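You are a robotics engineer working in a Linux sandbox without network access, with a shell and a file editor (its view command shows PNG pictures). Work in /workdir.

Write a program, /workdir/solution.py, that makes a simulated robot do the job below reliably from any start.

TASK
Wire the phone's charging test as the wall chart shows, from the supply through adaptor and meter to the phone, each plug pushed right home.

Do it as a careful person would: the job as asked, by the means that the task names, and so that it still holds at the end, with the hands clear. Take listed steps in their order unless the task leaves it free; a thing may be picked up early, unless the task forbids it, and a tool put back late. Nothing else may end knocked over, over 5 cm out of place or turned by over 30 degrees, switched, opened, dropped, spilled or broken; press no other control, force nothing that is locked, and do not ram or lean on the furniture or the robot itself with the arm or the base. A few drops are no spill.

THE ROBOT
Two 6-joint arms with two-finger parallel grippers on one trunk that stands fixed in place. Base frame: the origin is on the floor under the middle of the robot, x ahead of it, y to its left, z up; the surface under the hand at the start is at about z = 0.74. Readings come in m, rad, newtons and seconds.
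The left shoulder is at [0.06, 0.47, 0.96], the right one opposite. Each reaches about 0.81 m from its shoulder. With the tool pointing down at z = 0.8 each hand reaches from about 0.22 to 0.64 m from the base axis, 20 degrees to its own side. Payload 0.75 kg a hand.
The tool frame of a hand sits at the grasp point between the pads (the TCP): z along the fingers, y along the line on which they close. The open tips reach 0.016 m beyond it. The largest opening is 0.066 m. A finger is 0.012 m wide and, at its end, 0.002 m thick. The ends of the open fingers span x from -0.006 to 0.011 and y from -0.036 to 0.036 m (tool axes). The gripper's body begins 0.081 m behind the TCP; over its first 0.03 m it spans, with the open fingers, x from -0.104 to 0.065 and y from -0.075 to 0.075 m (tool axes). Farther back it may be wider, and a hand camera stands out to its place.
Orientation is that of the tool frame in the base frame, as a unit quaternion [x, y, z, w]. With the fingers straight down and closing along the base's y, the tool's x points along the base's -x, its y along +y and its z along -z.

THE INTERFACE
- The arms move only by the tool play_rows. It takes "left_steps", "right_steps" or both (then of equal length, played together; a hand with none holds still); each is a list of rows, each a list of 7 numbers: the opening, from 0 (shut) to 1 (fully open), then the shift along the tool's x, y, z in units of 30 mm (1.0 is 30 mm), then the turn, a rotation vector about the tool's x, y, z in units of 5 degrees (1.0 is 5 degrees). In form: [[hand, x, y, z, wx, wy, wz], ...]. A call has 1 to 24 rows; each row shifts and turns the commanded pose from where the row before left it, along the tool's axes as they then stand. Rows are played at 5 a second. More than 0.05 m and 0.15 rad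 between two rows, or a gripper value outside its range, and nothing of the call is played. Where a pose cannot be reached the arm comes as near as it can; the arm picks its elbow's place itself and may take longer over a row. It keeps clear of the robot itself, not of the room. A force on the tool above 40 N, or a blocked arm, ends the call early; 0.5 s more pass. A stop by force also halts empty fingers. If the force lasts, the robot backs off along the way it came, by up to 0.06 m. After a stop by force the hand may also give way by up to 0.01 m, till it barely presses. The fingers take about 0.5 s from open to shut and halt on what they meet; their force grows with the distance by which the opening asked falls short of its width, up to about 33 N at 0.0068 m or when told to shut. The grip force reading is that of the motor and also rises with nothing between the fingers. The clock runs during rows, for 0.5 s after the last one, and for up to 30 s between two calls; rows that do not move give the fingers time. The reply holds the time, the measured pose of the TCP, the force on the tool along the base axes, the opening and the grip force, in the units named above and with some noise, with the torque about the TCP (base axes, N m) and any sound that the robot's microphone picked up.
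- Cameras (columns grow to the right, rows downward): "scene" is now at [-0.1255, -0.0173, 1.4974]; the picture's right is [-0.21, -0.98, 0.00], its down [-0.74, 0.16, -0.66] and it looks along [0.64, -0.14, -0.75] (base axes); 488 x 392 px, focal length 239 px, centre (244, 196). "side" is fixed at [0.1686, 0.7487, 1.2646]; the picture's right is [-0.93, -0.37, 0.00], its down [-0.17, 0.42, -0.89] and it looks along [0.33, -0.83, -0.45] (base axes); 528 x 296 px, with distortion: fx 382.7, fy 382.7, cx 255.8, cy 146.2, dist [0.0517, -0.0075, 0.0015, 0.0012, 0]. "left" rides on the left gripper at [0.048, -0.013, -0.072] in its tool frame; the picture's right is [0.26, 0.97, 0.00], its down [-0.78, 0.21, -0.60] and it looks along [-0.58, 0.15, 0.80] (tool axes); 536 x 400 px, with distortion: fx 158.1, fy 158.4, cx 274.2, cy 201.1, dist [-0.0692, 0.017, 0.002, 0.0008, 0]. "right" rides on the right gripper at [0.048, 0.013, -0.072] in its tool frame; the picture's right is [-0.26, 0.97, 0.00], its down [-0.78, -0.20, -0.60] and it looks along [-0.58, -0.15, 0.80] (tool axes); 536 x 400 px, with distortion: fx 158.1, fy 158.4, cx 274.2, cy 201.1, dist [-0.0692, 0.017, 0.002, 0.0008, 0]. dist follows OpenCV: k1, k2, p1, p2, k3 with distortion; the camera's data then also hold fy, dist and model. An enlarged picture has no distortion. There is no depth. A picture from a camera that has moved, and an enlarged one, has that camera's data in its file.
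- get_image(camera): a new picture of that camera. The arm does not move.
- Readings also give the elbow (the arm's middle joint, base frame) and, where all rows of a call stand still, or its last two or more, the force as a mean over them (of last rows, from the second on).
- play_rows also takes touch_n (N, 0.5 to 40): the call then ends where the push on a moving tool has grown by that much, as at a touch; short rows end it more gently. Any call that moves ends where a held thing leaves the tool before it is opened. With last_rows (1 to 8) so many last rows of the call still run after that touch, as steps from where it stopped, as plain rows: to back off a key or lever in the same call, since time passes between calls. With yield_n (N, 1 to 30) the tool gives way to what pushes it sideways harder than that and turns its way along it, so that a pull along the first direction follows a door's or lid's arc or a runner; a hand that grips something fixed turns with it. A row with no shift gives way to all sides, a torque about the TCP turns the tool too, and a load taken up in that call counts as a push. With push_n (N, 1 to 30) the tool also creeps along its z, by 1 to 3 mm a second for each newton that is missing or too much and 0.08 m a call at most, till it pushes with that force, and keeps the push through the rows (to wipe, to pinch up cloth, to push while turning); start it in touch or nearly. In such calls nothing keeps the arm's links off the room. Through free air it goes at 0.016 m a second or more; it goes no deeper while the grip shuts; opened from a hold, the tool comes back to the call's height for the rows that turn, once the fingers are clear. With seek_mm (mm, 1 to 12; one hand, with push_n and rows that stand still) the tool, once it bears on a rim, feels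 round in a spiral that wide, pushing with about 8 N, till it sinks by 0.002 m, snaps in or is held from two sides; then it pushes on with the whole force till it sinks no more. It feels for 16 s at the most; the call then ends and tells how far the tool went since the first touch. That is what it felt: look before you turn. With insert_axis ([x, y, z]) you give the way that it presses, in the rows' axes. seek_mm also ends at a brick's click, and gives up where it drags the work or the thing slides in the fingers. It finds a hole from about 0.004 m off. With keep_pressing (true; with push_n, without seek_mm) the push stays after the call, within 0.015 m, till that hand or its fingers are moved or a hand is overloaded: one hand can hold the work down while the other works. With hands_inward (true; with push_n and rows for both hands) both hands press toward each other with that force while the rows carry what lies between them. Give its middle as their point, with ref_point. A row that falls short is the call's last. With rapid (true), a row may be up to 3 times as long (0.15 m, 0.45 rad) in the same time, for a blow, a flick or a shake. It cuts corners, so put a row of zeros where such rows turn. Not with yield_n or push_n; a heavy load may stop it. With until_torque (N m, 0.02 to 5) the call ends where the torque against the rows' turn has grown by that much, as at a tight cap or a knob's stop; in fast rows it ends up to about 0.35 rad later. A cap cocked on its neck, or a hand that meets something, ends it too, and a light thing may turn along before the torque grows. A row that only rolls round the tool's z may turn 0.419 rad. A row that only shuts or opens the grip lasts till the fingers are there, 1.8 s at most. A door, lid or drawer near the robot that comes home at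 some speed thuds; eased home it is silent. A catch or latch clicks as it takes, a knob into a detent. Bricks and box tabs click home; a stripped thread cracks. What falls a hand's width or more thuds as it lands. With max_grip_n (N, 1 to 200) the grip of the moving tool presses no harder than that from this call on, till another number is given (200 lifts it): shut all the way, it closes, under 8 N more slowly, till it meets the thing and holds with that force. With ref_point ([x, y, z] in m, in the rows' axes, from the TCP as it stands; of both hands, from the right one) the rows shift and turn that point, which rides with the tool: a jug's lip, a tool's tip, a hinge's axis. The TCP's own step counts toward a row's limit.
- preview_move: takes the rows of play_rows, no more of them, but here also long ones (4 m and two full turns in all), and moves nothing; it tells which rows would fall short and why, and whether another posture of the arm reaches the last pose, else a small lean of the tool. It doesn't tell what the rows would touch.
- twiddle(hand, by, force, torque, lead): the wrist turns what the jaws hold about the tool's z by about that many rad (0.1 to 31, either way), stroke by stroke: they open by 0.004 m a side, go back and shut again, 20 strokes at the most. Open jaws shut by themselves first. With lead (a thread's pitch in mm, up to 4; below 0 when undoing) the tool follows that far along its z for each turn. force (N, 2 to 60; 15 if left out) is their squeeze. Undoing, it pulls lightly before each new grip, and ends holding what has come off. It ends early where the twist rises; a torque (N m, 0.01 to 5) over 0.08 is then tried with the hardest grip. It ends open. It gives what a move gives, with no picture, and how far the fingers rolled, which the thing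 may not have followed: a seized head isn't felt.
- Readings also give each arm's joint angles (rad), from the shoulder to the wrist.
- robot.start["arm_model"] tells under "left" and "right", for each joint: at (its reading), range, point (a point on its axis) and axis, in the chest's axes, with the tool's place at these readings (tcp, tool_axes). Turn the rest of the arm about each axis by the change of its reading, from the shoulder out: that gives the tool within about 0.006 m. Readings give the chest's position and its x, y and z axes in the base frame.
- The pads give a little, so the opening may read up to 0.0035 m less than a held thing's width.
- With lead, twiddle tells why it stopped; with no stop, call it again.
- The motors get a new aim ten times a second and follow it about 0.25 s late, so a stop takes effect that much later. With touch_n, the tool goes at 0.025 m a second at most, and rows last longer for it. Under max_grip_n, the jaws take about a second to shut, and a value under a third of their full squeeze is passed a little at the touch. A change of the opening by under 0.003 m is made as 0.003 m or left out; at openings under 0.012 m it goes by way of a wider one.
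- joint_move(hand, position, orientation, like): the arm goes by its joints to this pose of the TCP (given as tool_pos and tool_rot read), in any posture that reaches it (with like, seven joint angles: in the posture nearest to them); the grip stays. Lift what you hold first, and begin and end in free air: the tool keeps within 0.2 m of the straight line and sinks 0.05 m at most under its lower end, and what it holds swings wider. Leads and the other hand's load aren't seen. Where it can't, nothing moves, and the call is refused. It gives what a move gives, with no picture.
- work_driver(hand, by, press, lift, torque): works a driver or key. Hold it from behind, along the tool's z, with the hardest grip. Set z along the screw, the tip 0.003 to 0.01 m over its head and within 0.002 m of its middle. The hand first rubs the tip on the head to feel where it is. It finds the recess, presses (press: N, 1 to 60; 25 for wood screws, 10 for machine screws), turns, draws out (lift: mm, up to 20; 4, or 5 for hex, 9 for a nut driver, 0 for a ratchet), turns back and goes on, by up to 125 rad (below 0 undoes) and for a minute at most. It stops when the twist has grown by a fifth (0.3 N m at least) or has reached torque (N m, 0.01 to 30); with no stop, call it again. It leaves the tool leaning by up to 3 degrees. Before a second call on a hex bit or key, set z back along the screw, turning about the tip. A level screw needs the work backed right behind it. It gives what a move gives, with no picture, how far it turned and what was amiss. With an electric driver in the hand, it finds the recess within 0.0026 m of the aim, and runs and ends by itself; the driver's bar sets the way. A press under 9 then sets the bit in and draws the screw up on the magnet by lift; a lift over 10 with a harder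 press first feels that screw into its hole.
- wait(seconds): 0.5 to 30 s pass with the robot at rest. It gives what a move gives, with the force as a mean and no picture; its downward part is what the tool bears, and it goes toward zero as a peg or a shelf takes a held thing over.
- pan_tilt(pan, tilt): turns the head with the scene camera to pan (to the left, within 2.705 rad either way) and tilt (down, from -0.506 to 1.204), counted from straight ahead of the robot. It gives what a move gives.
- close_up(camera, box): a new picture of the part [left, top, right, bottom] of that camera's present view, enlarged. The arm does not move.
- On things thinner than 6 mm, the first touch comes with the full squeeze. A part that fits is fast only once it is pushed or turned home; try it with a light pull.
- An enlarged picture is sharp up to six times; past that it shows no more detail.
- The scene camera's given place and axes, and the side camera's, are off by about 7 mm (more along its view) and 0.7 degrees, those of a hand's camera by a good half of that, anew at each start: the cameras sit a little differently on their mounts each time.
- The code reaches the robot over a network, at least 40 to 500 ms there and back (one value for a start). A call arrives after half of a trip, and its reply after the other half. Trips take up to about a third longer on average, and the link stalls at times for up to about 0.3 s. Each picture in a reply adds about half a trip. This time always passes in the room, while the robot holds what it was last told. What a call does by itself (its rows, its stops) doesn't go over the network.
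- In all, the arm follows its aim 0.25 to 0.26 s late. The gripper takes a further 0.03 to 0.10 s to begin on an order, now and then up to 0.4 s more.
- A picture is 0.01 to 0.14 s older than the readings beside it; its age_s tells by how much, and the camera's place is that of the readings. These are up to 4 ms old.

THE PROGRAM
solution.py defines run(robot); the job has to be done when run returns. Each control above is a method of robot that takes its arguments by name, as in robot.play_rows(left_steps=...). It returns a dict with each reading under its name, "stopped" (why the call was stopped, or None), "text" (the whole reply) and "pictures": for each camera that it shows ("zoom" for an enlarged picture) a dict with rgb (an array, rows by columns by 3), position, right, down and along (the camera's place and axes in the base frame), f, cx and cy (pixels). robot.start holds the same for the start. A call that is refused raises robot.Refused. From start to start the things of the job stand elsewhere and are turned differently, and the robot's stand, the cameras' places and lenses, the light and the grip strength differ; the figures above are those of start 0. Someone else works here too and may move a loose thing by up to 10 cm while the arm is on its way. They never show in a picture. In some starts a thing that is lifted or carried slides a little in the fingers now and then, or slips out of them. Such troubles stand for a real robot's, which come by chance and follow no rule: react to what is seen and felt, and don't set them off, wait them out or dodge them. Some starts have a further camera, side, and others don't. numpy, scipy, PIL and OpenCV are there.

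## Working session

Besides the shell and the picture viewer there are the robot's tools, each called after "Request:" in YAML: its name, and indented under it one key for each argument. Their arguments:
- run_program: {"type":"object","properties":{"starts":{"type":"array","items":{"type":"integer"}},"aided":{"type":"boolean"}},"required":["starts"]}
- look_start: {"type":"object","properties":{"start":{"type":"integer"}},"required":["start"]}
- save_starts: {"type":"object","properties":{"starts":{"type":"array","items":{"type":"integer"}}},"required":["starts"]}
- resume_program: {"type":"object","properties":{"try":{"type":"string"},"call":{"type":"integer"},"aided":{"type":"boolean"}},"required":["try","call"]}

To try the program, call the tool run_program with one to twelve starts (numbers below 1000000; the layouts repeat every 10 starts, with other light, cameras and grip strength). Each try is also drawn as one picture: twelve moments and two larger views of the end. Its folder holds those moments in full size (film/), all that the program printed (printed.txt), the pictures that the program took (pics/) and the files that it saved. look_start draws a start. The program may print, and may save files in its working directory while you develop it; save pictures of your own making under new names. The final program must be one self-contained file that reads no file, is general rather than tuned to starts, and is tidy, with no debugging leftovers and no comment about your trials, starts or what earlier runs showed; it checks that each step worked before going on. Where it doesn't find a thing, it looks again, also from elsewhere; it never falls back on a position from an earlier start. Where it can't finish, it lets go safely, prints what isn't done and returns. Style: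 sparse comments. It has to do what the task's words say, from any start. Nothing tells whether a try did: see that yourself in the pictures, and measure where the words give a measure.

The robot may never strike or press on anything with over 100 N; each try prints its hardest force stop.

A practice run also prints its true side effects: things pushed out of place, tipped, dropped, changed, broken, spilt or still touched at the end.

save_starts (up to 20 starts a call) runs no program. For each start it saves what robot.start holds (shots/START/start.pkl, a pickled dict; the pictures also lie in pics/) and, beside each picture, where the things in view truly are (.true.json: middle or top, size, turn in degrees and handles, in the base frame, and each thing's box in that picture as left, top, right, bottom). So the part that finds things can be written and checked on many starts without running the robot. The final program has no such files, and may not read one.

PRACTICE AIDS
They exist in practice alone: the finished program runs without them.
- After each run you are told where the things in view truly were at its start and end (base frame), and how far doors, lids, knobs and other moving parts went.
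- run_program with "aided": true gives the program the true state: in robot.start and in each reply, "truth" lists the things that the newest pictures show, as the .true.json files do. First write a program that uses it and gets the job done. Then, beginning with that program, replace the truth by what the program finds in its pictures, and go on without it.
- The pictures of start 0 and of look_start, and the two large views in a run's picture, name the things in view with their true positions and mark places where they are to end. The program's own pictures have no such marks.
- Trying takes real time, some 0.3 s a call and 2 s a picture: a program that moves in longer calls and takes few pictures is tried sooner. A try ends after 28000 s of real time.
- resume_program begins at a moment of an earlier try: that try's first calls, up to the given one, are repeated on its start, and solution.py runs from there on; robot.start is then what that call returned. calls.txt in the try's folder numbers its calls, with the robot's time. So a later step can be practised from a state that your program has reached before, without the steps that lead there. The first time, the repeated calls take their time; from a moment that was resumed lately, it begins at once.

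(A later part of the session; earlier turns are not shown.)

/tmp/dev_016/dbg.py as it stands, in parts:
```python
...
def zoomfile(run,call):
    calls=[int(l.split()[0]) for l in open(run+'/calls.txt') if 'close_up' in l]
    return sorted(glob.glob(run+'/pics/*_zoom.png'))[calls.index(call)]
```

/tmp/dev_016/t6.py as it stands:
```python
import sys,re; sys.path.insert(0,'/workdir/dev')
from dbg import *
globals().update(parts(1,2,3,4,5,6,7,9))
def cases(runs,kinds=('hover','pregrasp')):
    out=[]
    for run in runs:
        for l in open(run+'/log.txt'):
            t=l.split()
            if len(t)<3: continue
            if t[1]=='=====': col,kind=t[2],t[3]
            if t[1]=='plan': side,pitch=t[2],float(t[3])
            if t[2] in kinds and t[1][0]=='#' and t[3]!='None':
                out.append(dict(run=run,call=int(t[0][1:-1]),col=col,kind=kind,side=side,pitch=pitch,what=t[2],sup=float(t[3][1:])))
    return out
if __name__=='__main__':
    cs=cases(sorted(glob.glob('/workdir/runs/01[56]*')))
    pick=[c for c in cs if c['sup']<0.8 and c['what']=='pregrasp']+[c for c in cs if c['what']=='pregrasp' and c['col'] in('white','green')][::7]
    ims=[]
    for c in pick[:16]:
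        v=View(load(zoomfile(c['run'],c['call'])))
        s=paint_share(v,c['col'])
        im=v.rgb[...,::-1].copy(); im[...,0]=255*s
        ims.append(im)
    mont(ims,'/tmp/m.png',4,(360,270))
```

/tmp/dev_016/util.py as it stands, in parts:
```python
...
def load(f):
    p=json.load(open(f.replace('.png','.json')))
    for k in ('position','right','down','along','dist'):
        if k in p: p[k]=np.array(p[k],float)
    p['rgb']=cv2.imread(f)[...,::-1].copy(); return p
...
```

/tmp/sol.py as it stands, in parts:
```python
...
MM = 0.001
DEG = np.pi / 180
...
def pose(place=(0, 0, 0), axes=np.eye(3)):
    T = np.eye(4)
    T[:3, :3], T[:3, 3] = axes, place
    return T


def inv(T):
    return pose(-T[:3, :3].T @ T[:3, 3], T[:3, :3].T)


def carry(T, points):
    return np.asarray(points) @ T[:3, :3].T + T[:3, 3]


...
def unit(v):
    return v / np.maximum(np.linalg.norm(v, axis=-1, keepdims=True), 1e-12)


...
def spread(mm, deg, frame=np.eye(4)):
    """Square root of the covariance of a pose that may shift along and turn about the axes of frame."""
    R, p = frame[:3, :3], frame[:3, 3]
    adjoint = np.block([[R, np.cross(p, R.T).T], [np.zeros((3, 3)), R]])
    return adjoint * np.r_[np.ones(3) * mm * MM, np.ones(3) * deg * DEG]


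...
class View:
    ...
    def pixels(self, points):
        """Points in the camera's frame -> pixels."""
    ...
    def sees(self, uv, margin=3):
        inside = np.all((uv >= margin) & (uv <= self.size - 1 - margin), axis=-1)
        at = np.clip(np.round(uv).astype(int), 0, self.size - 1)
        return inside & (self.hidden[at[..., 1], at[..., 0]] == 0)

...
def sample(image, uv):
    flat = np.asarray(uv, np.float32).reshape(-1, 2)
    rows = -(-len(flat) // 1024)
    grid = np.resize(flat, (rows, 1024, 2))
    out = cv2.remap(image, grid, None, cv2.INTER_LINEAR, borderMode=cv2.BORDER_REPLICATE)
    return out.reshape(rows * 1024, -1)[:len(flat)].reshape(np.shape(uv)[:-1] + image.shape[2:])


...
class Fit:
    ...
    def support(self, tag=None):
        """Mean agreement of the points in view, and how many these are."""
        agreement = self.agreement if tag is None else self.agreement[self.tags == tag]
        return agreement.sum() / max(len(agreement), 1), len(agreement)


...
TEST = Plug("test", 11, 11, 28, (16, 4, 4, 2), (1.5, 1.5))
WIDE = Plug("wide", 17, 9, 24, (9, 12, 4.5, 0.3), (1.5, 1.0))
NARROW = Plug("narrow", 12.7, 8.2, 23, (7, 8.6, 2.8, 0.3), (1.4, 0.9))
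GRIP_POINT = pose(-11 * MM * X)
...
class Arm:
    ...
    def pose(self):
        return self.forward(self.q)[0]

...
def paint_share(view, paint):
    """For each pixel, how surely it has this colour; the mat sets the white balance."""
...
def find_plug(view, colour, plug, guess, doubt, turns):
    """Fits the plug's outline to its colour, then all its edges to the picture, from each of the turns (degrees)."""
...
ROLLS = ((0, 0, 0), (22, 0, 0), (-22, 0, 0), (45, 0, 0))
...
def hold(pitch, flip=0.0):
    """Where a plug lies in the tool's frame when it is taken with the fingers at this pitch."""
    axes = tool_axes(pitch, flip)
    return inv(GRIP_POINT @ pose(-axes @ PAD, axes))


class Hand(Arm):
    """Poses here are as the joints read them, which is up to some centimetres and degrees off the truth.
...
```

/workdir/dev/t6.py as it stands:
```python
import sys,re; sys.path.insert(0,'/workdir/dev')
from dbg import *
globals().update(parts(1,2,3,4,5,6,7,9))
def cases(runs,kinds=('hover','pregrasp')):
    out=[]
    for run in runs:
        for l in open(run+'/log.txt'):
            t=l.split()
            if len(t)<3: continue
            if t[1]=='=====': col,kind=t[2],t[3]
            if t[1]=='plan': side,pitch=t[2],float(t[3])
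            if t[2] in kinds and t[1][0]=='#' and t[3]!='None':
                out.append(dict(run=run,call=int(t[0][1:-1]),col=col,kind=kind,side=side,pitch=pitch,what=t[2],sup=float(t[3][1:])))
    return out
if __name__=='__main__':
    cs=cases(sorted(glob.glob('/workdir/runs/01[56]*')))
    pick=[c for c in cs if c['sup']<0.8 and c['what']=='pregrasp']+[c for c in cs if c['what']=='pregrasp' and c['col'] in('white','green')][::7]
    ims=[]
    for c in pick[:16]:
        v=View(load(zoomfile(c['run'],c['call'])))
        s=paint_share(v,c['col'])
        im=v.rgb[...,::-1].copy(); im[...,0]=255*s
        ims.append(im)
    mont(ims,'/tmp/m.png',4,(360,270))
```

View /tmp/m.png

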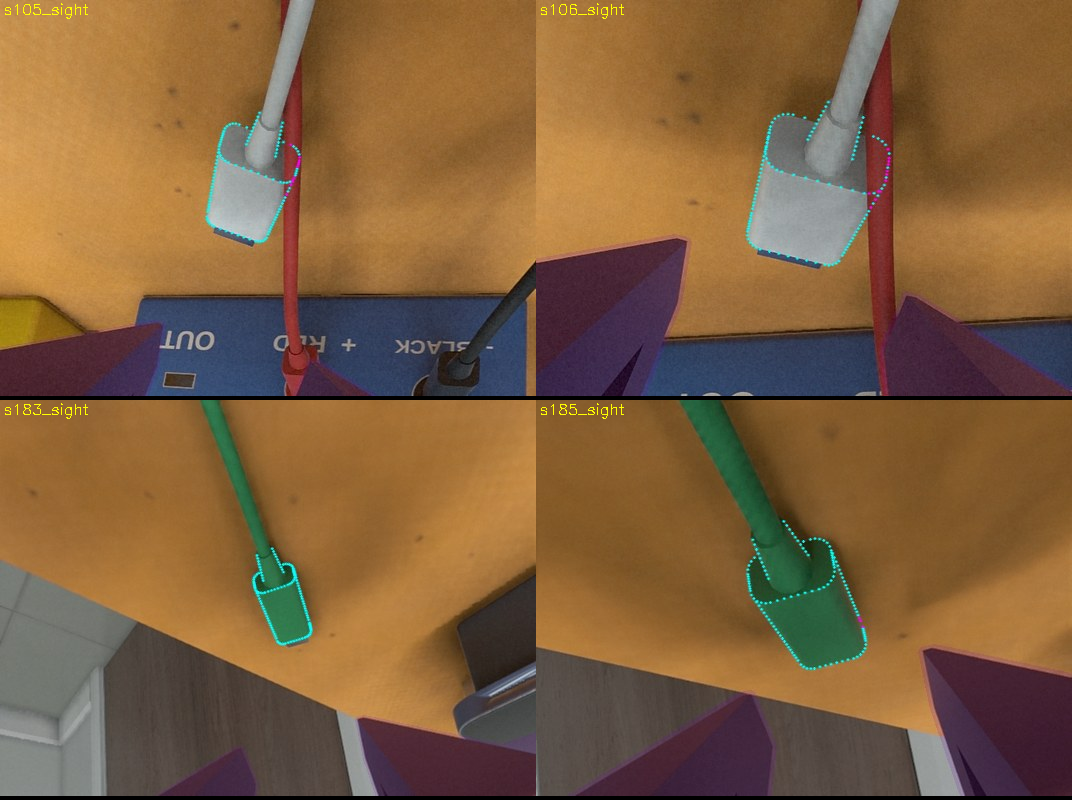

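```bash
cd /workdir; grep -h seated runs/017*/log.txt | awk '{print substr($4,2,3), substr($6,1,3)}' | sort | uniq -c | tr '\n' ';'; echo; cat > dev/t10.py <<'E'
from t6 import *
cs=cases(sorted(glob.glob('/workdir/runs/016*')),('pregrasp',))
st=pickle.load(open('/workdir/shots/13/start.pkl','rb'))
class R: start=st
hands={s:Hand(R,s) for s in('left','right')}
P=dict(test=TEST,wide=WIDE,narrow=NARROW); out={}
for c in cs:
    h=hands[c['side']]; plug=P[c['kind']]
    mv=[m for m in pickle.load(open(c['run']+'/moves.pkl','rb')) if m['n']<c['call'] and m['side']==c['side']][-1]
    h.q=mv['q']; v=View(load(zoomfile(c['run'],c['call']))); v.pose=h.camera.pose
    g=h.pose@hold(c['pitch']*DEG)@pose(-0.015*Z)
    f=find_plug(v,c['col'],plug,inv(v.pose)@g,np.c_[spread(3,(7,6,8),GRIP_POINT),np.r_[10*MM*unit(carry(inv(g),v.pose[:3,3])),0,0,0]],ROLLS)
    if f.support()[0]<0.85: continue
    p=carry(f.pose,(-plug.length-0.014,0,0)); a=f.pose[:3,0]; n=unit(np.cross(a,p))
    s=np.linspace(-6,6,241); uv=v.pixels(p+np.outer(s*MM,n))
    if not v.sees(uv).all(): continue
    t=sample(v.tone,uv); d=np.linalg.norm(t[4:]-t[:-4],axis=1); ss=s[2:-2]
    sh=sample(paint_share(v,c['col']).astype(np.float32),uv); m=(sh*s).sum()/sh.sum()
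    l=ss[np.argmax(d*(ss<m))]; r=ss[np.argmax(d*(ss>m))]
    out.setdefault(c['col'],[]).append(round(r-l,1))
for k,v in out.items(): print(k,np.array(v))
E
cd dev; python3 t10.py
```

```text
      1 0.3 0.1;      1 0.3 0.3;      3 0.4 0.1;      6 0.4 0.2;      1 0.4 6.8;      1 0.5 0.9;      1 0.5 1.0;      1 0.5 1.6;      2 0.5 2.4;      1 0.5 2.8;      1 0.5 3.1;      1 0.6 1.9;      1 0.6 2.0;     21 0.7 0.9;     26 0.8 0.9;     12 0.9 0.9;
black [3.6 3.5 3.6 3.6 3.6]
red [3.6 3.6 3.6 3.6 5.2 3.6 3.5 3.6 4.6 4.  3.6 6.8]
white [3.6 3.8 3.6 3.6 3.7 3.6 3.6 3.7 3.7 3.6 3.6 3.6 3.6]
green [3.5 3.4 3.5 3.5 3.4 3.6 3.6 3.6 3.6 3.6]
```

```bash
cd /workdir/dev; wc -l p*.py; cat build.sh; cat p1_geom.py p2_fit.py
```

```text
  113 p1_geom.py
  179 p2_fit.py
  244 p3_model.py
  221 p4_arm.py
  107 p5_see.py
  245 p6_hand.py
  285 p7_job.py
   54 p9_dbg.py
   63 pba.py
   33 phba.py
   29 phba2.py
   19 pushes.py
 1592 total
#!/bin/bash
cd /workdir
if [ "$1" = final ]; then cat dev/p[1-8]_*.py | grep -v '#dbg' > solution.py; else cat dev/p[1-9]_*.py > solution.py; fi
python3 -m py_compile solution.py && wc -l solution.py
"""Wires the charging test: supply -> adaptor -> meter -> phone."""
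import copy
import re
from collections import namedtuple
from itertools import product

import cv2
import numpy as np
from scipy.linalg import block_diag
from scipy.spatial import ConvexHull
from scipy.spatial.transform import Rotation

MM = 0.001
DEG = np.pi / 180
X, Y, Z = np.eye(3)


# ---------------------------------------------------------------- poses

def rot(vector):
    return Rotation.from_rotvec(vector).as_matrix()


def rotvec(matrix):
    return Rotation.from_matrix(matrix[:3, :3]).as_rotvec()


def pose(place=(0, 0, 0), axes=np.eye(3)):
    T = np.eye(4)
    T[:3, :3], T[:3, 3] = axes, place
    return T


def inv(T):
    return pose(-T[:3, :3].T @ T[:3, 3], T[:3, :3].T)


def carry(T, points):
    return np.asarray(points) @ T[:3, :3].T + T[:3, 3]


def nudge(step):
    return pose(step[:3], rot(step[3:]))


def step_of(T):
    return np.r_[T[:3, 3], rotvec(T)]


def unit(v):
    return v / np.maximum(np.linalg.norm(v, axis=-1, keepdims=True), 1e-12)


def plane(xs, ys, z):
    return np.stack(np.meshgrid(xs, ys, [z], indexing="ij"), -1)[:, :, 0]


def spread(mm, deg, frame=np.eye(4)):
    """Square root of the covariance of a pose that may shift along and turn about the axes of frame."""
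    R, p = frame[:3, :3], frame[:3, 3]
    adjoint = np.block([[R, np.cross(p, R.T).T], [np.zeros((3, 3)), R]])
    return adjoint * np.r_[np.ones(3) * mm * MM, np.ones(3) * deg * DEG]


# ---------------------------------------------------------------- pictures

def tone(rgb):
    return np.log(np.asarray(rgb, np.float32) + 12)


class View:
    def __init__(self, picture):
        self.rgb = np.ascontiguousarray(picture["rgb"])
        self.size = np.array(self.rgb.shape[1::-1])
        self.f = np.array([picture["f"], picture.get("fy", picture["f"])])
        self.centre = np.array([picture["cx"], picture["cy"]]) - 0.5
        self.dist = np.array(picture.get("dist", np.zeros(5)), float)
        axes = np.array([picture[k] for k in ("right", "down", "along")]).T
        self.pose = pose(picture["position"], Rotation.from_matrix(axes).as_matrix())
        self.tone = tone(cv2.GaussianBlur(self.rgb.astype(np.float32), (0, 0), 0.7))
        self.hidden = np.zeros(self.rgb.shape[:2], np.uint8)

    def pixels(self, points):
        """Points in the camera's frame -> pixels."""
        points = np.asarray(points)
        xy = np.clip(points[..., :2] / np.maximum(points[..., 2:], 1e-3), -8, 8)
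        if self.dist.any():
            k1, k2, p1, p2, k3 = self.dist
            x, y = xy[..., 0], xy[..., 1]
            r2 = x * x + y * y
            k = 1 + r2 * (k1 + r2 * (k2 + r2 * k3))
            xy = np.stack([x * k + 2 * p1 * x * y + p2 * (r2 + 2 * x * x),
                           y * k + p1 * (r2 + 2 * y * y) + 2 * p2 * x * y], -1)
        return xy * self.f + self.centre

    def sees(self, uv, margin=3):
        inside = np.all((uv >= margin) & (uv <= self.size - 1 - margin), axis=-1)
        at = np.clip(np.round(uv).astype(int), 0, self.size - 1)
        return inside & (self.hidden[at[..., 1], at[..., 0]] == 0)

    def hide(self, points, margin):
        """Marks what lies behind a convex body, given by its corners in the camera's frame."""
        hull = cv2.convexHull(np.round(self.pixels(points)).astype(np.int32))
        cv2.fillConvexPoly(self.hidden, hull, 1)
        cv2.polylines(self.hidden, [hull], True, 1, max(1, int(2 * margin * self.f[0])))


def sample(image, uv):
    flat = np.asarray(uv, np.float32).reshape(-1, 2)
    rows = -(-len(flat) // 1024)
    grid = np.resize(flat, (rows, 1024, 2))
    out = cv2.remap(image, grid, None, cv2.INTER_LINEAR, borderMode=cv2.BORDER_REPLICATE)
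    return out.reshape(rows * 1024, -1)[:len(flat)].reshape(np.shape(uv)[:-1] + image.shape[2:])


# ---------------------------------------------------------------- fitting outlines to pictures

COARSE = (12, 8, 5, 3, 2, 1.5)


class Edges:
    """Points on outlines. Going across one (along `across`) the tone changes by `first`,
    and `width` farther on by `second`; with neither given, any change will do."""

    FIELDS = ("at", "along", "across", "width", "first", "second", "tag")

    def __init__(self, *values):
        self.__dict__.update(zip(self.FIELDS, values))

    def __add__(self, other):
        return Edges(*(np.concatenate([getattr(self, k), getattr(other, k)]) for k in self.FIELDS))

    def __getitem__(self, keep):
        return Edges(*(getattr(self, k)[keep] for k in self.FIELDS))

    def __len__(self):
        return len(self.at)

    def moved(self, T):
        R = T[:3, :3].T
        return Edges(carry(T, self.at), self.along @ R, self.across @ R, self.width, self.first, self.second, self.tag)


def edges(at, along, across, colours=None, width=0.0, tag=""):
    n = len(at)
    steps = np.zeros((2, 3))
    if colours:
        steps[:len(colours) - 1] = np.diff(tone(colours), axis=0)
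    return Edges(at, *(np.broadcast_to(v, (n, 3)) for v in (along, across)), np.full(n, width),
                 np.tile(steps[0], (n, 1)), np.tile(steps[1], (n, 1)), np.full(n, tag, "U12"))


def line(a, b, across, colours=None, width=0.0, tag="", gap=2 * MM):
    a, b = np.array(a, float), np.array(b, float)
    n = max(3, int(np.linalg.norm(b - a) / gap))
    return edges(a + np.outer((np.arange(n) + 0.5) / n, b - a), unit(b - a), across, colours, width, tag)


def circle(centre, radius, colours, width=0.0, tag="", n=28):
    angle = (np.arange(n) + 0.5) * 2 * np.pi / n
    out = np.outer(np.cos(angle), Y) + np.outer(np.sin(angle), Z)
    return edges(centre + radius * out, np.cross(X, out), out, colours, width, tag)


def frame_of(centre, wide, high, colours, width=0.0, tag="", corner=0.6 * MM, gap=2 * MM):
    sides = []
    for out, reach, run, half in ((Y, wide, Z, high), (-Y, wide, Z, high), (Z, high, Y, wide), (-Z, high, Y, wide)):
        middle, end = centre + out * reach / 2, run * (half / 2 - corner)
        sides.append(line(middle - end, middle + end, out, colours, width, tag, gap))
    return sum(sides[1:], sides[0])


def lay(view, shape):
    """Pixel, picture normal and half band width of each edge point (camera frame)."""
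    uv = view.pixels(shape.at)
    run = unit(view.pixels(shape.at + 1e-4 * shape.along) - uv)
    normal = np.stack([run[:, 1], -run[:, 0]], 1)
    scale = np.sum((view.pixels(shape.at + 1e-4 * shape.across) - uv) * normal, 1) / 1e-4
    return uv, normal * np.where(scale < 0, -1, 1)[:, None], np.abs(scale) * shape.width / 2


def likeness(shape, first, second, half):
    """Filter response and its quality (0 to 1) for the tone changes found at the two borders of each edge."""
    banded, blur = shape.second.any(-1)[:, None], np.exp(-half ** 2 / 1.2)[:, None]
    a = (shape.first + blur * shape.second)[:, None]
    b = (banded * (shape.second + blur * shape.first))[:, None]
    expected = np.sqrt(np.sum(a * a + b * b, -1))
    found = np.sqrt(np.sum(first * first, -1) + banded * np.sum(second * second, -1))
    response = np.where(expected > 0, np.sum(a * first + b * second, -1) / np.maximum(expected, 1e-6), found)
    cosine = np.clip(response / np.maximum(found, 1e-6), 0, 1)
    return response, np.tanh(np.maximum(response, 0) / (0.08 + 0.18 * expected)) * cosine ** 4


def measure(view, shape, reach):
    """Finds each edge point along its normal, within about `reach` pixels."""
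    uv, normal, half = lay(view, shape)
    span = int(np.ceil(2.5 * reach)) + 2
    offsets = np.arange(-span, span + 1.0)
    run = np.stack([-normal[:, 1], normal[:, 0]], 1)

    def change(shift):
        at = uv[:, None] + (offsets + shift[:, None])[..., None] * normal[:, None]
        return sum(k * sample(view.tone, at + d * normal[:, None] + s * run[:, None])
                   for d, k in ((-2, -1), (-1, -1), (1, 1), (2, 1)) for s in (-1.3, 0, 1.3)) / 6

    response, quality = likeness(shape, change(-half), change(half), half)
    before, here, after = response[:, :-2], response[:, 1:-1], response[:, 2:]
    where = offsets[1:-1] + 0.5 * (before - after) / np.minimum(before - 2 * here + after, -1e-6)
    peak = (here > before) & (here >= after)
    merit = peak * quality[:, 1:-1] * np.sqrt(np.maximum(here, 0)) * np.exp(-0.5 * np.minimum((where / reach) ** 2, 50))
    best = np.arange(len(uv)), merit.argmax(1)
    found = uv + np.clip(where[best], -span, span)[:, None] * normal
    return found, normal, quality[:, 1:-1][best] * peak[best] * view.sees(found)


class Fit:
    """Pose of a thing in the camera's frame, with the support that it has in the pictures.
    The columns of `doubt` are the ways in which pose and (from the seventh row on) size may be off."""

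    def __init__(self, views, thing, start, doubt, reaches=(8, 5, 3, 2, 1.5), seed=None):
        def placed(state, part):
            step = doubt @ state
            return carry(start @ nudge(step[:6]), part.at + thing.stretch(part, step[6:]))

        def misses(state):
            return np.concatenate([np.sum((view.pixels(placed(state, part)) - uv) * normal, 1)
                                   for view, part, uv, normal, _ in found])

        state = np.zeros(doubt.shape[1]) if seed is None else np.array(seed, float)
        for reach in reaches:
            T = start @ nudge((doubt @ state)[:6])
            whole, found = thing.edges(T), []
            for view in views:
                part = whole[view.sees(view.pixels(placed(state, whole)))]
                if len(part):
                    seen = part.moved(T)
                    seen.at = placed(state, part)
                    found.append((view, part, *measure(view, seen, reach)))
            if not found:
                break
            quality = np.concatenate([f[4] for f in found])
            for _ in range(4):
                miss = misses(state)
                slope = np.stack([misses(state + d) - miss for d in 0.01 * np.eye(len(state))], 1) / 0.01
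                weight = quality / (1 + (miss / (0.6 * reach)) ** 2) ** 2 / max(1.0, 0.5 * reach) ** 2
                information = slope.T @ (weight[:, None] * slope) + np.eye(len(state))
                state = state - np.linalg.solve(information, slope.T @ (weight * miss) + state)
        step = doubt @ state
        self.state, self.pose, self.size = state, start @ nudge(step[:6]), step[6:]
        self.drawn = [(f[0], placed(state, f[1])) for f in found]  #dbg
        self.tags = np.concatenate([f[1].tag for f in found]) if found else np.zeros(0, "U12")
        self.agreement = quality * np.exp(-0.5 * (misses(state) / 1.2) ** 2) if found else np.zeros(0)
        self.score, self.merit = self.agreement.sum() - 0.5 * state @ state, np.sum(self.agreement - 0.4)
        self.doubt = doubt @ np.linalg.cholesky(np.linalg.inv(information)) if found else doubt

    def support(self, tag=None):
        """Mean agreement of the points in view, and how many these are."""
        agreement = self.agreement if tag is None else self.agreement[self.tags == tag]
        return agreement.sum() / max(len(agreement), 1), len(agreement)


def search(views, thing, start, doubt, tries=3, reaches=(6, 4, 3, 2, 1.5)):
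    """Fit from the picture shifts at which the shape matches best."""
    view = views[0]
    whole = thing.edges(start)
    part = whole[np.all(np.abs(view.pixels(carry(start, whole.at)) - view.size / 2) < 0.6 * view.size, axis=1)]
    if len(part) < 6:
        return Fit(views, thing, start, doubt, reaches)
    part = part[np.linspace(0, len(part) - 1, min(len(part), 160)).astype(int)]
    uv, normal, half = lay(view, part.moved(start))
    middle = part.at.mean(0)
    slope = np.stack([view.pixels(carry(start @ nudge(0.01 * d[:6]), middle)) for d in doubt.T], 1)
    slope = (slope - view.pixels(carry(start, middle))[:, None]) / 0.01
    scatter = slope @ slope.T + np.eye(2)
    limit = np.minimum(2.6 * np.sqrt(np.diag(scatter)), 150)
    pitch = max(2.0, limit.max() / 25)
    grid = np.stack(np.meshgrid(*(np.arange(-(k // pitch), k // pitch + 1) * pitch for k in limit)), -1)
    shifts = grid.reshape(-1, 2)
    soft = cv2.GaussianBlur(view.tone, (0, 0), 0.6 * pitch)
    at = uv[:, None] + shifts

    def change(shift):
        return (sample(soft, at + ((shift + pitch)[:, None] * normal)[:, None])
                - sample(soft, at + ((shift - pitch)[:, None] * normal)[:, None]))

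    score = np.sum(likeness(part, change(-half), change(half), half / pitch)[1] * view.sees(at), 0)
    score = score * np.exp(-0.02 * np.sum(shifts @ np.linalg.inv(scatter) * shifts, 1))
    score = score.reshape(grid.shape[:2]).astype(np.float32)
    peaks = np.flatnonzero(score >= cv2.dilate(score, np.ones((5, 5), np.uint8)))
    peaks = peaks[np.argsort(-score.ravel()[peaks])[:tries]]
    fits = [Fit(views, thing, start, doubt, reaches, slope.T @ np.linalg.solve(scatter, shifts[k])) for k in peaks]
    return max(fits, key=lambda fit: fit.score)
```

```bash
cd /workdir/dev; cat p3_model.py p4_arm.py
```

```text
# ---------------------------------------------------------------- what the things look like

MAT, RIM, HOLE = (215, 135, 50), (155, 145, 140), (52, 33, 14)
BLUE, YELLOW, WHITE = (42, 64, 112), (158, 120, 9), (192, 182, 172)
RED, BLACK, GREY = (165, 32, 18), (36, 25, 18), (100, 100, 85)
TABLE, SOCKET_HEIGHT = 0.74, 42.4 * MM


def silhouette(low, high, radius, eye, colours, tag="case", gap=4 * MM, ways=(0, 1, 2)):
    """Outline of a box with rounded edges as seen from eye."""
    low, high = np.array(low, float), np.array(high, float)
    lines = []
    for k in ways:
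        i, j = (k + 1) % 3, (k + 2) % 3
        for si, sj in ((1, 1), (1, -1), (-1, 1), (-1, -1)):
            core = np.array([high[n] - radius if s > 0 else low[n] + radius for n, s in ((i, si), (j, sj))])
            to_eye = eye[[i, j]] - core
            turn = np.arccos(min(radius / np.linalg.norm(to_eye), 1))
            for angle in np.arctan2(to_eye[1], to_eye[0]) + np.array([turn, -turn]):
                out = np.zeros(3)
                out[[i, j]] = np.cos(angle), np.sin(angle)
                if out[i] * si >= 0 and out[j] * sj >= 0:
                    a, b = np.zeros((2, 3))
                    a[[i, j]] = b[[i, j]] = core + radius * out[[i, j]]
                    a[k], b[k] = low[k] + radius, high[k] - radius
                    lines.append(line(a, b, out, colours, tag=tag, gap=gap))
    return sum(lines, edges(np.zeros((0, 3)), X, Y))


def slot(centre, wide, high, face, tag):
    return frame_of(centre, wide, high, (HOLE, RIM, face), 0.6 * MM, tag, gap=0.8 * MM)


def jack(centre, radius, ring, face, tag, inner=2.75 * MM):
    return (circle(centre, inner, (HOLE, RIM, ring), 0.6 * MM, tag, 16)
            + circle(centre, radius, (ring, RIM, face) if face is BLUE else (ring, face), 0.6 * MM * (face is BLUE), tag))


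class Solid:
    """A convex body that hides what lies behind it."""

    def __init__(self, corners):
        self.corners = np.asarray(corners)
        self.planes = np.unique(np.round(ConvexHull(self.corners).equations, 6), axis=0)

    def hides(self, points, eye, margin=0.4 * MM):
        here = points @ self.planes[:, :3].T + self.planes[:, 3] - margin
        there = self.planes[:, :3] @ eye + self.planes[:, 3] - margin
        cut = here / np.where(np.abs(here - there) > 1e-9, here - there, 1e-9)
        enter = np.where(here > 0, np.where(there > 0, 2, cut), 0).max(1)
        return enter < np.where((here <= 0) & (there > 0), cut, 1).min(1)


class Tube(Solid):
    """A bar along x. Each end is (x, width, height, corner radius) in mm."""

    def __init__(self, back, front, flats=3):
        quarter = np.r_[np.zeros(flats), np.linspace(0, np.pi / 2, 7), np.full(flats, np.pi / 2)]
        reach_z = np.minimum((np.arange(len(quarter)) + 0.5) / (flats + 0.5), 1)
        reach_y = reach_z[::-1]

        def around(y, z):
            return np.stack([np.zeros(4 * len(y)), np.r_[y, -y[::-1], -y, y[::-1]], np.r_[z, z[::-1], -z, -z[::-1]]], 1)

        self.out = around(np.cos(quarter), np.sin(quarter))
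        self.back, self.front = (MM * (x * X + around(reach_y * (w / 2 - r), reach_z * (h / 2 - r)) + r * self.out)
                                 for x, w, h, r in (back, front))
        self.run = np.cross(X, self.out)
        self.normal = unit(np.cross(self.run, self.front - self.back))
        self.corners = np.vstack([self.back, self.front])
        sides = np.c_[self.normal, -np.sum(self.normal * self.back, 1)]
        self.planes = np.vstack([sides, [-1, 0, 0, back[0] * MM], [1, 0, 0, -front[0] * MM]])
        self.spaced = np.linalg.norm(self.back - np.roll(self.back, 1, 0), axis=1) > 1e-5

    def outline(self, eye, colours, tag, ends=(True, True), count=16):
        facing = np.sum(self.normal * (eye - self.back), 1)
        parts = []
        for i in np.flatnonzero(facing * np.roll(facing, 1) < 0):
            share = facing[i] / (facing[i] - facing[i - 1])
            a, b, out = (v[i] + share * (v[i - 1] - v[i]) for v in (self.back, self.front, self.normal))
            parts.append(edges(a + np.outer(np.linspace(0.06, 0.94, count), b - a), unit(b - a), out, colours, tag=tag))
        for ring, way, wanted in ((self.back, -X, ends[0]), (self.front, X, ends[1])):
            open_end = way @ (eye - ring[0]) > 0
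            across = self.normal if open_end else np.tile(way, (len(ring), 1))
            rim = self.spaced & wanted & ((facing > 0) != open_end)
            crease = self.spaced & wanted & open_end & (facing > 0)
            parts.append(edges(ring[rim], self.run[rim], across[rim], colours, tag=tag))
            parts.append(edges(ring[crease], self.run[crease], across[crease], tag="crease"))
        return sum(parts[1:], parts[0])


class Thing:
    def stretch(self, part, size):
        return 0


class Box(Thing):
    """A device. Its frame stands on the table under the middle of its front, x pointing into it."""

    def __init__(self, name, size, radius, colour, foot, sockets, marks=()):
        self.name, self.radius, self.colour, self.foot = name, radius * MM, colour, foot
        self.low, self.high = MM * np.array([0, -size[1] / 2, 1]), MM * np.array([size[0], size[1] / 2, size[2]])
        self.sockets = {label: np.array([0, y * MM, SOCKET_HEIGHT]) for label, (y, _) in sockets.items()}
        marks = [draw(self.sockets[label], colour, label) for label, (_, draw) in sockets.items()] + list(marks)
        self.marks = sum(marks[1:], marks[0])
        self.size_doubt = np.zeros((0, 0))

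    def edges(self, T):
        case = silhouette(self.low, self.high, self.radius, inv(T)[:3, 3], (self.colour, MAT), gap=3 * MM)
        low, high = case.at[:, 2] < 5 * MM, case.at[:, 2] > self.high[2] - self.radius
        foot, top = case[low], case[high]
        return (case[~low & ~high] + edges(foot.at, foot.along, foot.across, (self.colour, self.foot), tag="foot")
                + edges(top.at, top.along, top.across, tag="top") + self.marks)


class Phone(Thing):
    """The phone on its stand, in a frame like a Box's. Its width, its length and the stand's width are fitted."""

    name, FRAME, GLASS = "phone", (80, 80, 105), (38, 38, 38)

    def __init__(self):
        self.low, self.high = MM * np.array([0, -48, 0]), MM * np.array([160, 48, 50])
        self.sockets = {"IN": SOCKET_HEIGHT * Z}
        self.width, self.length, self.stand = 74 * MM, 158 * MM, 60.5 * MM
        self.size_doubt = MM * np.array([[2, 0, 0], [0, 3, 0], [2, 0, 0.7]])

    def edges(self, T):
        eye = inv(T)[:3, 3]
        upright = pose((0.5 * MM + self.length / 2) * X, np.array([Z, Y, -X]).T)
        plan = self.width / MM, self.length / MM, 9.0
        slab, slab_eye = Tube((38.2, *plan), (46.0, *plan), 6), carry(inv(upright), eye)
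        case = slab.outline(slab_eye, None, "case", count=4)
        case = case[case.tag == "case"].moved(upright)
        block = (14.9 * MM, -self.stand / 2, 0.3 * MM), (0.12, self.stand / 2, 0.036), 1.2 * MM, eye
        stand = (silhouette(*block, ((29, 25, 25), (56, 35, 17)), "stand", 1.5 * MM, ways=(1,))
                 + silhouette(*block, ((32, 27, 26), (85, 55, 25)), "stand", 1.5 * MM, ways=(2,)))
        stand = stand[(stand.at[:, 0] < 0.019) & ~slab.hides(carry(inv(upright), stand.at), slab_eye, 2 * MM)]
        glass = line(MM * np.array([0.9, -24, 46.4]), MM * np.array([0.9, 24, 46.4]), X,
                     (self.FRAME, RIM, self.GLASS), 0.6 * MM, "glass")
        return (case[np.abs(case.at[:, 0] - 0.073) > 0.033] + stand + glass
                + narrow_slot(self.sockets["IN"], self.FRAME, "IN"))

    def resize(self, size):
        self.width, self.length, self.stand = np.array([self.width, self.length, self.stand]) + size
        self.size_doubt = np.diag([0.4, 1, 0.4]) * MM

    def stretch(self, part, size):
        x, y = part.at[:, 0], part.at[:, 1]
        case, stand = part.tag == "case", part.tag == "stand"
        return (np.outer(np.clip(y / 0.025, -1, 1) * (case * size[0] + stand * size[2]) / 2, Y)
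                + np.outer(case * (x > 0.1) * size[1], X))


def wide_slot(centre, face, tag):
    return slot(centre, 13.8 * MM, 6.25 * MM, face, tag)


def narrow_slot(centre, face, tag):
    return slot(centre, 10.15 * MM, 4.2 * MM, face, tag)


def make_devices():
    def jack_of(ring, radius):
        return lambda centre, face, tag: jack(centre, radius * MM, ring, face, tag)

    knobs = [circle(MM * np.array([0, y, 78.4]), 11.27 * MM, (BLACK, WHITE), tag="knob") for y in (-28, 28)]
    volts = frame_of(122.2 * MM * Z, 103.4 * MM, 45.2 * MM, (BLACK, WHITE), 0, "display", 2 * MM, 4 * MM)
    reading = frame_of(70.3 * MM * Z, 68.2 * MM, 20.8 * MM, (GREY, BLACK, YELLOW), MM, "display", 2 * MM)
    return [Box("supply", (200, 126.2, 155), 4.3, WHITE, (60, 34, 12),
                {"-": (25, jack_of(BLACK, 8.13)), "+": (-25, jack_of(RED, 8.13))}, knobs + [volts]),
            Box("adaptor", (89.2, 159, 76.8), 4.6, BLUE, (90, 52, 18),
                {"-": (51.8, jack_of(BLACK, 8.63)), "+": (5, jack_of(RED, 8.63)), "OUT": (-49.8, wide_slot)}),
            Box("meter", (68.4, 114.2, 95.9), 4.85, YELLOW, (60, 34, 12),
                {"IN": (29.7, narrow_slot), "OUT": (-29.7, wide_slot)}, [reading]),
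            Phone()]


class Plug(Thing):
    """Its frame lies in the middle of the body's front, x along the pin."""

    def __init__(self, kind, width, height, length, pin, play):
        self.play = np.array(play) * MM
        self.kind, self.width, self.height, self.length = kind, width * MM, height * MM, length * MM
        self.pin = pin[0] * MM
        self.body = Tube((-length, width, height, 2.7), (0, width, height, 2.7))
        self.sleeve = Tube((-length - 9.5, 4.6, 4.6, 2.3), (-length, 6.8, 6.8, 3.4))
        self.cord = Tube((-length - 35, 16, 16, 8), (-length - 9, 4, 4, 2))
        self.metal = Tube((0, *pin[1:]), pin)
        self.screen = None

    def edges(self, T):
        eye = inv(T)[:3, 3]
        body = self.body.outline(eye, None, "body", count=20)
        sleeve = self.sleeve.outline(eye, None, "sleeve", (False, False), 10)
        whole = (body[~self.sleeve.hides(body.at, eye) & ~self.cord.hides(body.at, eye)]
                 + sleeve[~self.body.hides(sleeve.at, eye)])
        return whole[~self.screen(carry(T, whole.at))] if self.screen else whole


class Blot(Thing):
    """A plug's outline in a picture that is bright where it has the plug's colour."""

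    def __init__(self, plug):
        self.plug = plug

    def edges(self, T):
        whole, eye = self.plug.edges(T), inv(T)[:3, 3]
        backed = self.plug.body.hides(2 * whole.at - eye, eye)
        whole = whole[(whole.tag == "body") | ((whole.tag == "sleeve") & ~backed)]
        whole.first[:] = -1
        return whole


TEST = Plug("test", 11, 11, 28, (16, 4, 4, 2), (1.5, 1.5))
WIDE = Plug("wide", 17, 9, 24, (9, 12, 4.5, 0.3), (1.5, 1.0))
NARROW = Plug("narrow", 12.7, 8.2, 23, (7, 8.6, 2.8, 0.3), (1.4, 0.9))
GRIP_POINT = pose(-11 * MM * X)


class Fingers(Thing):
    """The finger tips in the tool's frame."""

    TIP = np.array([[8.7, 0, 16.9], [8.7, 1.8, 16.9], [-1.2, 0, 16.5], [-1.2, 1.8, 16.5]])
    ROOT = np.array([[15.9, 3.6, -20], [15.9, 18.5, -20], [-14.1, 3.6, -20], [-14.1, 18.5, -20]])
    KNUCKLE = np.array([[x, y, z] for x, y, z in ((17, 8, -24), (19, 30, -22), (20, 40, -30), (22, 42, -55), (22, 6, -55),
                                                  (-22, 6, -55), (-22, 42, -55), (-18, 40, -28))])

    def __init__(self, opening):
        def both(points):
            return [(MM * points + opening / 2 * Y) * (1, side, 1) for side in (1, -1)]

        self.corners = both(np.vstack([self.TIP, self.ROOT]))
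        self.bodies = both(np.vstack([self.TIP, self.TIP + 1.6 * (self.ROOT - self.TIP)])) + both(self.KNUCKLE)

    def edges(self, T):
        eye, parts, colours = inv(T)[:3, 3], [], ((50, 35, 28), MAT)
        for side, (back_in, back_out, front_in, _, _, root_out, root_in, _) in zip((1, -1), self.corners):
            parts.append(line(back_out, (back_out + 3 * root_out) / 4, side * Y, colours, gap=MM))
            parts.append(line(back_in, back_out, Z, colours, gap=0.5 * MM))
            if side * (eye[1] - back_in[1]) < 6 * MM:
                parts += [line(back_in, front_in, Z, colours, gap=MM), line(front_in, root_in, -X, colours, gap=MM)]
        return sum(parts[1:], parts[0])


# ---------------------------------------------------------------- the arms

class Setback(Exception):
    """A step has not worked."""


class Link:
    """Passes calls on to the robot and notes whether the last sound of a plug was that of going home."""

    def __init__(self, robot):
        self.robot, self.start, self.snapped = robot, robot.start, False

    def __getattr__(self, name):
        def call(**arguments):
            try:
                reply = getattr(self.robot, name)(**arguments)
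            except self.robot.Refused as refusal:
                raise Setback("%s is refused: %s" % (name, refusal))
            for sound in re.findall("snap|pop", " ".join(re.findall("heard.*", reply["text"]))):
                self.snapped = sound == "snap"
            return reply
        return call


def tool_axes(pitch, yaw=0.0):
    """Fingers down, then leaning forward by pitch and turned by yaw."""
    return rot(yaw * Z) @ rot(-pitch * Y) @ np.diag([-1.0, 1.0, -1.0])


def shifted(T, shift):
    return pose(T[:3, 3] + shift, T[:3, :3])


class Arm:
    """Moves in joint space and allows for the sag and the friction of each joint."""

    JOINTS = [0, 1, 3, 4, 5, 6]
    FRICTION = np.array([3.2, 15.5, 8, 3, 4, 4]) / 1000
    STIFFNESS = np.array([80, 240, 280, 45, 70, 30.0])
    FULL = 0.066

    def __init__(self, robot, side):
        self.robot, self.side, self.sign = robot, side, 1 if side == "left" else -1
        model, chest = robot.start["arm_model"][side], np.array(robot.start["chest position"])
        self.zero, self.limits = np.array(model["at"])[self.JOINTS], np.array(model["range"])[self.JOINTS]
        self.points, self.axes = np.array(model["point"])[self.JOINTS] + chest, unit(np.array(model["axis"])[self.JOINTS])
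        self.tool = pose(model["tcp"] + chest, Rotation.from_matrix(np.array(model["tool_axes"]).T).as_matrix())
        self.sag = np.array([0, -16, -5, 0, 0, 0]) / 1000
        self.q = self.aim = np.array(robot.start[side + "_joint angles"])[self.JOINTS]
        self.command, self.way = self.forward(self.q)[0], np.zeros(6)
        self.opening = self.gap = robot.start[side + "_opening"]
        self.rest = self.solve(pose((0.25, 0.55 * self.sign, 1.1), tool_axes(0)), (-0.4, -0.5, 2, 0, 1.6, -0.4))
        self.force = np.zeros(3)

    def forward(self, q):
        """Tool pose and Jacobian."""
        R, p, points, axes = np.eye(3), np.zeros(3), [], []
        for turn, axis, point in zip(rot(self.axes * (q - self.zero)[:, None]), self.axes, self.points):
            points.append(R @ point + p)
            axes.append(R @ axis)
            R, p = R @ turn, p + R @ (point - turn @ point)
        T = pose(p, R) @ self.tool
        return T, np.vstack([np.cross(axes, T[:3, 3] - points).T, np.transpose(axes)])

    def solve(self, goal, q, strict=True):
        """Joint angles near q for a tool pose; None if it is out of reach."""
        q = np.array(q, float)
        for _ in range(60):
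            T, J = self.forward(q)
            miss = np.r_[goal[:3, 3] - T[:3, 3], rotvec(goal @ inv(T))]
            if np.abs(miss).max() < 2e-6:
                return q
            step = np.linalg.solve(J.T @ J + 1e-6 * np.eye(6), J.T @ miss)
            q = np.clip(q + step * min(1, 0.4 / np.abs(step).max()), *(self.limits + (0.03, -0.03)).T)
        return None if strict and np.abs(miss).max() > 5e-4 else q

    def postures(self, goal):
        """The joint angles for a tool pose with the wrist bent either way."""
        wrist = goal[:3, 3] - 0.2 * goal[:3, 2] - self.points[1]
        if np.linalg.norm(wrist) > 0.602:
            return []
        turn = -self.sign * np.arctan2(wrist[1], wrist[0])
        for seed in ((turn, 0.5, 1.7, 0, 1, 0), (turn, 0.5, 1.7, 0, -0.5, 0), (turn, 0.5, 1.7, 0, 1, 2),
                     (turn, 0.5, 1.7, 0, 1, -2)):
            q = self.solve(goal, seed)
            if q is not None:
                other = q.copy()
                other[[3, 5]] -= np.pi * np.where(q[[3, 5]] > 0, 1, -1)
                other[4] = -q[4]
                return [k for k in (q, self.solve(goal, other)) if k is not None]
        return []

    @property
    def pose(self):
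        return self.forward(self.q)[0]

    def take(self, reply, expected=None):
        """Takes in the readings; False after a stop. The encoders are coarse: within a step, `expected` is believed."""
        q = np.array(reply[self.side + "_joint angles"])[self.JOINTS]
        if reply["stopped"]:
            axes = Rotation.from_quat(reply[self.side + "_tool_rot"]).as_matrix()
            self.command, self.way, expected = pose(reply[self.side + "_tool_pos"], axes), np.zeros(6), None
        self.q = q if expected is None else np.clip(expected, q - 0.0011, q + 0.0011)
        self.aim = self.solve(self.command, self.q, strict=False)
        self.gap, self.force = reply[self.side + "_opening"], np.array(reply[self.side + "_wrist_force"])
        record(self, reply, q, expected)  #dbg
        return not reply["stopped"]

    def jump(self, q):
        """The robot's own joint move, which also makes the commanded pose known again."""
        goal = self.forward(q)[0]
        reply = self.robot.joint_move(hand=self.side, position=goal[:3, 3].tolist(), like=np.insert(q, 2, 0).tolist(),
                                      orientation=Rotation.from_matrix(goal[:3, :3]).as_quat().tolist())
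        self.command, self.way = goal, np.zeros(6)
        if not self.take(reply):
            raise Setback("the %s arm met something" % self.side)

    def play(self, aims, expected=None):
        """Sends joint aims as rows. Returns whether they ran through."""
        poses, last = [], self.aim
        for aim in aims:
            step = step_of(inv(self.forward(last)[0]) @ self.forward(aim)[0])
            count = int(max(np.linalg.norm(step[:3]) / 0.04, np.linalg.norm(step[3:]) / 0.12)) + 1
            poses += [self.forward(last + (aim - last) * (k + 1) / count)[0] for k in range(count)]
            last = aim
        for first in range(0, len(poses), 24):
            rows, command = [], self.command
            for T in poses[first:first + 24]:
                step = step_of(inv(command) @ T)
                rows.append([min(self.opening / self.FULL, 1.0), *(step[:3] / 0.03).tolist(), *(step[3:] / (5 * DEG)).tolist()])
                command = T
            reply = self.robot.play_rows(**{self.side + "_steps": rows})
            self.command = command
            if not self.take(reply, expected):
                return False
        return True

    def follow(self, postures, pace=0.025):
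        """Goes through the postures, `pace` m a row, and eases into the last."""
        aims, q, way = [], self.q, self.way
        for number, goal in enumerate(postures, 1):
            change = goal - q
            way = np.where(np.abs(change) > 0.0003, np.sign(change), way)
            length = np.linalg.norm(self.forward(goal)[0][:3, 3] - self.forward(q)[0][:3, 3])
            count = int(max(length / pace, np.abs(change).max() / (5 * pace))) + 1
            shares = np.arange(1, count + 1) / count
            if number == len(postures) and length > 3 * MM:
                shares = np.sin(np.pi / 2 * np.arange(1, count + 3) / (count + 2.6)) / np.sin(np.pi / 2 * (count + 2) / (count + 2.6))
            aims += [q + change * share + self.sag + way * self.FRICTION for share in shares]
            q = goal
        if not self.play(aims, q):
            raise Setback("the %s hand met something" % self.side)
        self.way = way
        if np.abs(self.q - q).max() < 0.1:
            self.sag = np.clip(self.aim - self.q - way * self.FRICTION, -0.08, 0.08)

    def posture_for(self, goal, near=None):
        q = self.solve(goal, self.q if near is None else near)
        if q is None:
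            raise Setback("out of the %s hand's reach" % self.side)
        return q

    def line(self, *goals):
        """Postures along straight lines through the goals."""
        postures, T, q = [], self.pose, self.q
        for goal in goals:
            shift, turn = goal[:3, 3] - T[:3, 3], rotvec(goal @ inv(T))
            count = int(np.linalg.norm(shift) / 0.03) + 1
            for share in np.arange(1, count + 1) / count:
                q = self.posture_for(pose(T[:3, 3] + share * shift, rot(share * turn) @ T[:3, :3]), q)
                postures.append(q)
            T = goal
        return postures

    def sweep(self, q, *places):
        """Postures that take the tool by way of these places to posture q, the wrist's joints turning evenly."""
        corners = np.array([self.pose[:3, 3], *places, self.forward(q)[0][:3, 3]])
        along = np.r_[0, np.cumsum(np.linalg.norm(np.diff(corners, axis=0), axis=1) + 1e-6)]
        count = int(max(along[-1] / 0.03, np.abs(q - self.q).max() / 0.15)) + 1
        postures = []
        for share in np.arange(1, count + 1) / count:
            place = [np.interp(share * along[-1], along, column) for column in corners.T]
            posture = self.q + (q - self.q) * share
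            for _ in range(8):
                T, J = self.forward(posture)
                posture[:3] += np.linalg.solve(J[:3, :3].T @ J[:3, :3] + 1e-4 * np.eye(3), J[:3, :3].T @ (place - T[:3, 3]))
            postures.append(posture)
        return postures

    def go(self, *goals, pace=0.02):
        self.follow(self.line(*goals), pace)

    def arrive(self, goal, direction, pace=0.006):
        """Reaches goal with every joint last moving as it does when the tool goes on in this direction."""
        q = self.posture_for(goal)
        rate = np.linalg.solve(self.forward(q)[1], np.r_[direction, 0, 0, 0])
        way = np.sign(rate)
        if np.all(way * (q - self.q) > np.where(way == self.way, 0, 2 * self.FRICTION)):
            self.follow([q], pace)
        else:
            self.follow([q - way * np.maximum(np.abs(rate) * 8 * MM, 1.5 * self.FRICTION), q], pace)

    def pressing(self, goal, force, point, way):
        """The joint aims with which the tool, at goal, presses with a force (base axes) at a point of the tool."""
        q = self.posture_for(goal)
        torques = self.forward(q)[1].T @ np.r_[force, np.cross(goal[:3, :3] @ point, force)]
        return q + self.sag + way * self.FRICTION + torques / self.STIFFNESS

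    def ease_to(self, *aims, rows=3):
        stops = [self.aim, *aims]
        return self.play([a + (b - a) * (k + 1) / rows for a, b in zip(stops, aims) for k in range(rows)])

    def relax(self):
        self.ease_to(self.q + self.sag)
        self.way = np.zeros(6)

    def grip(self, opening):
        self.opening = opening
        self.play([self.aim] * 4, self.q)
```

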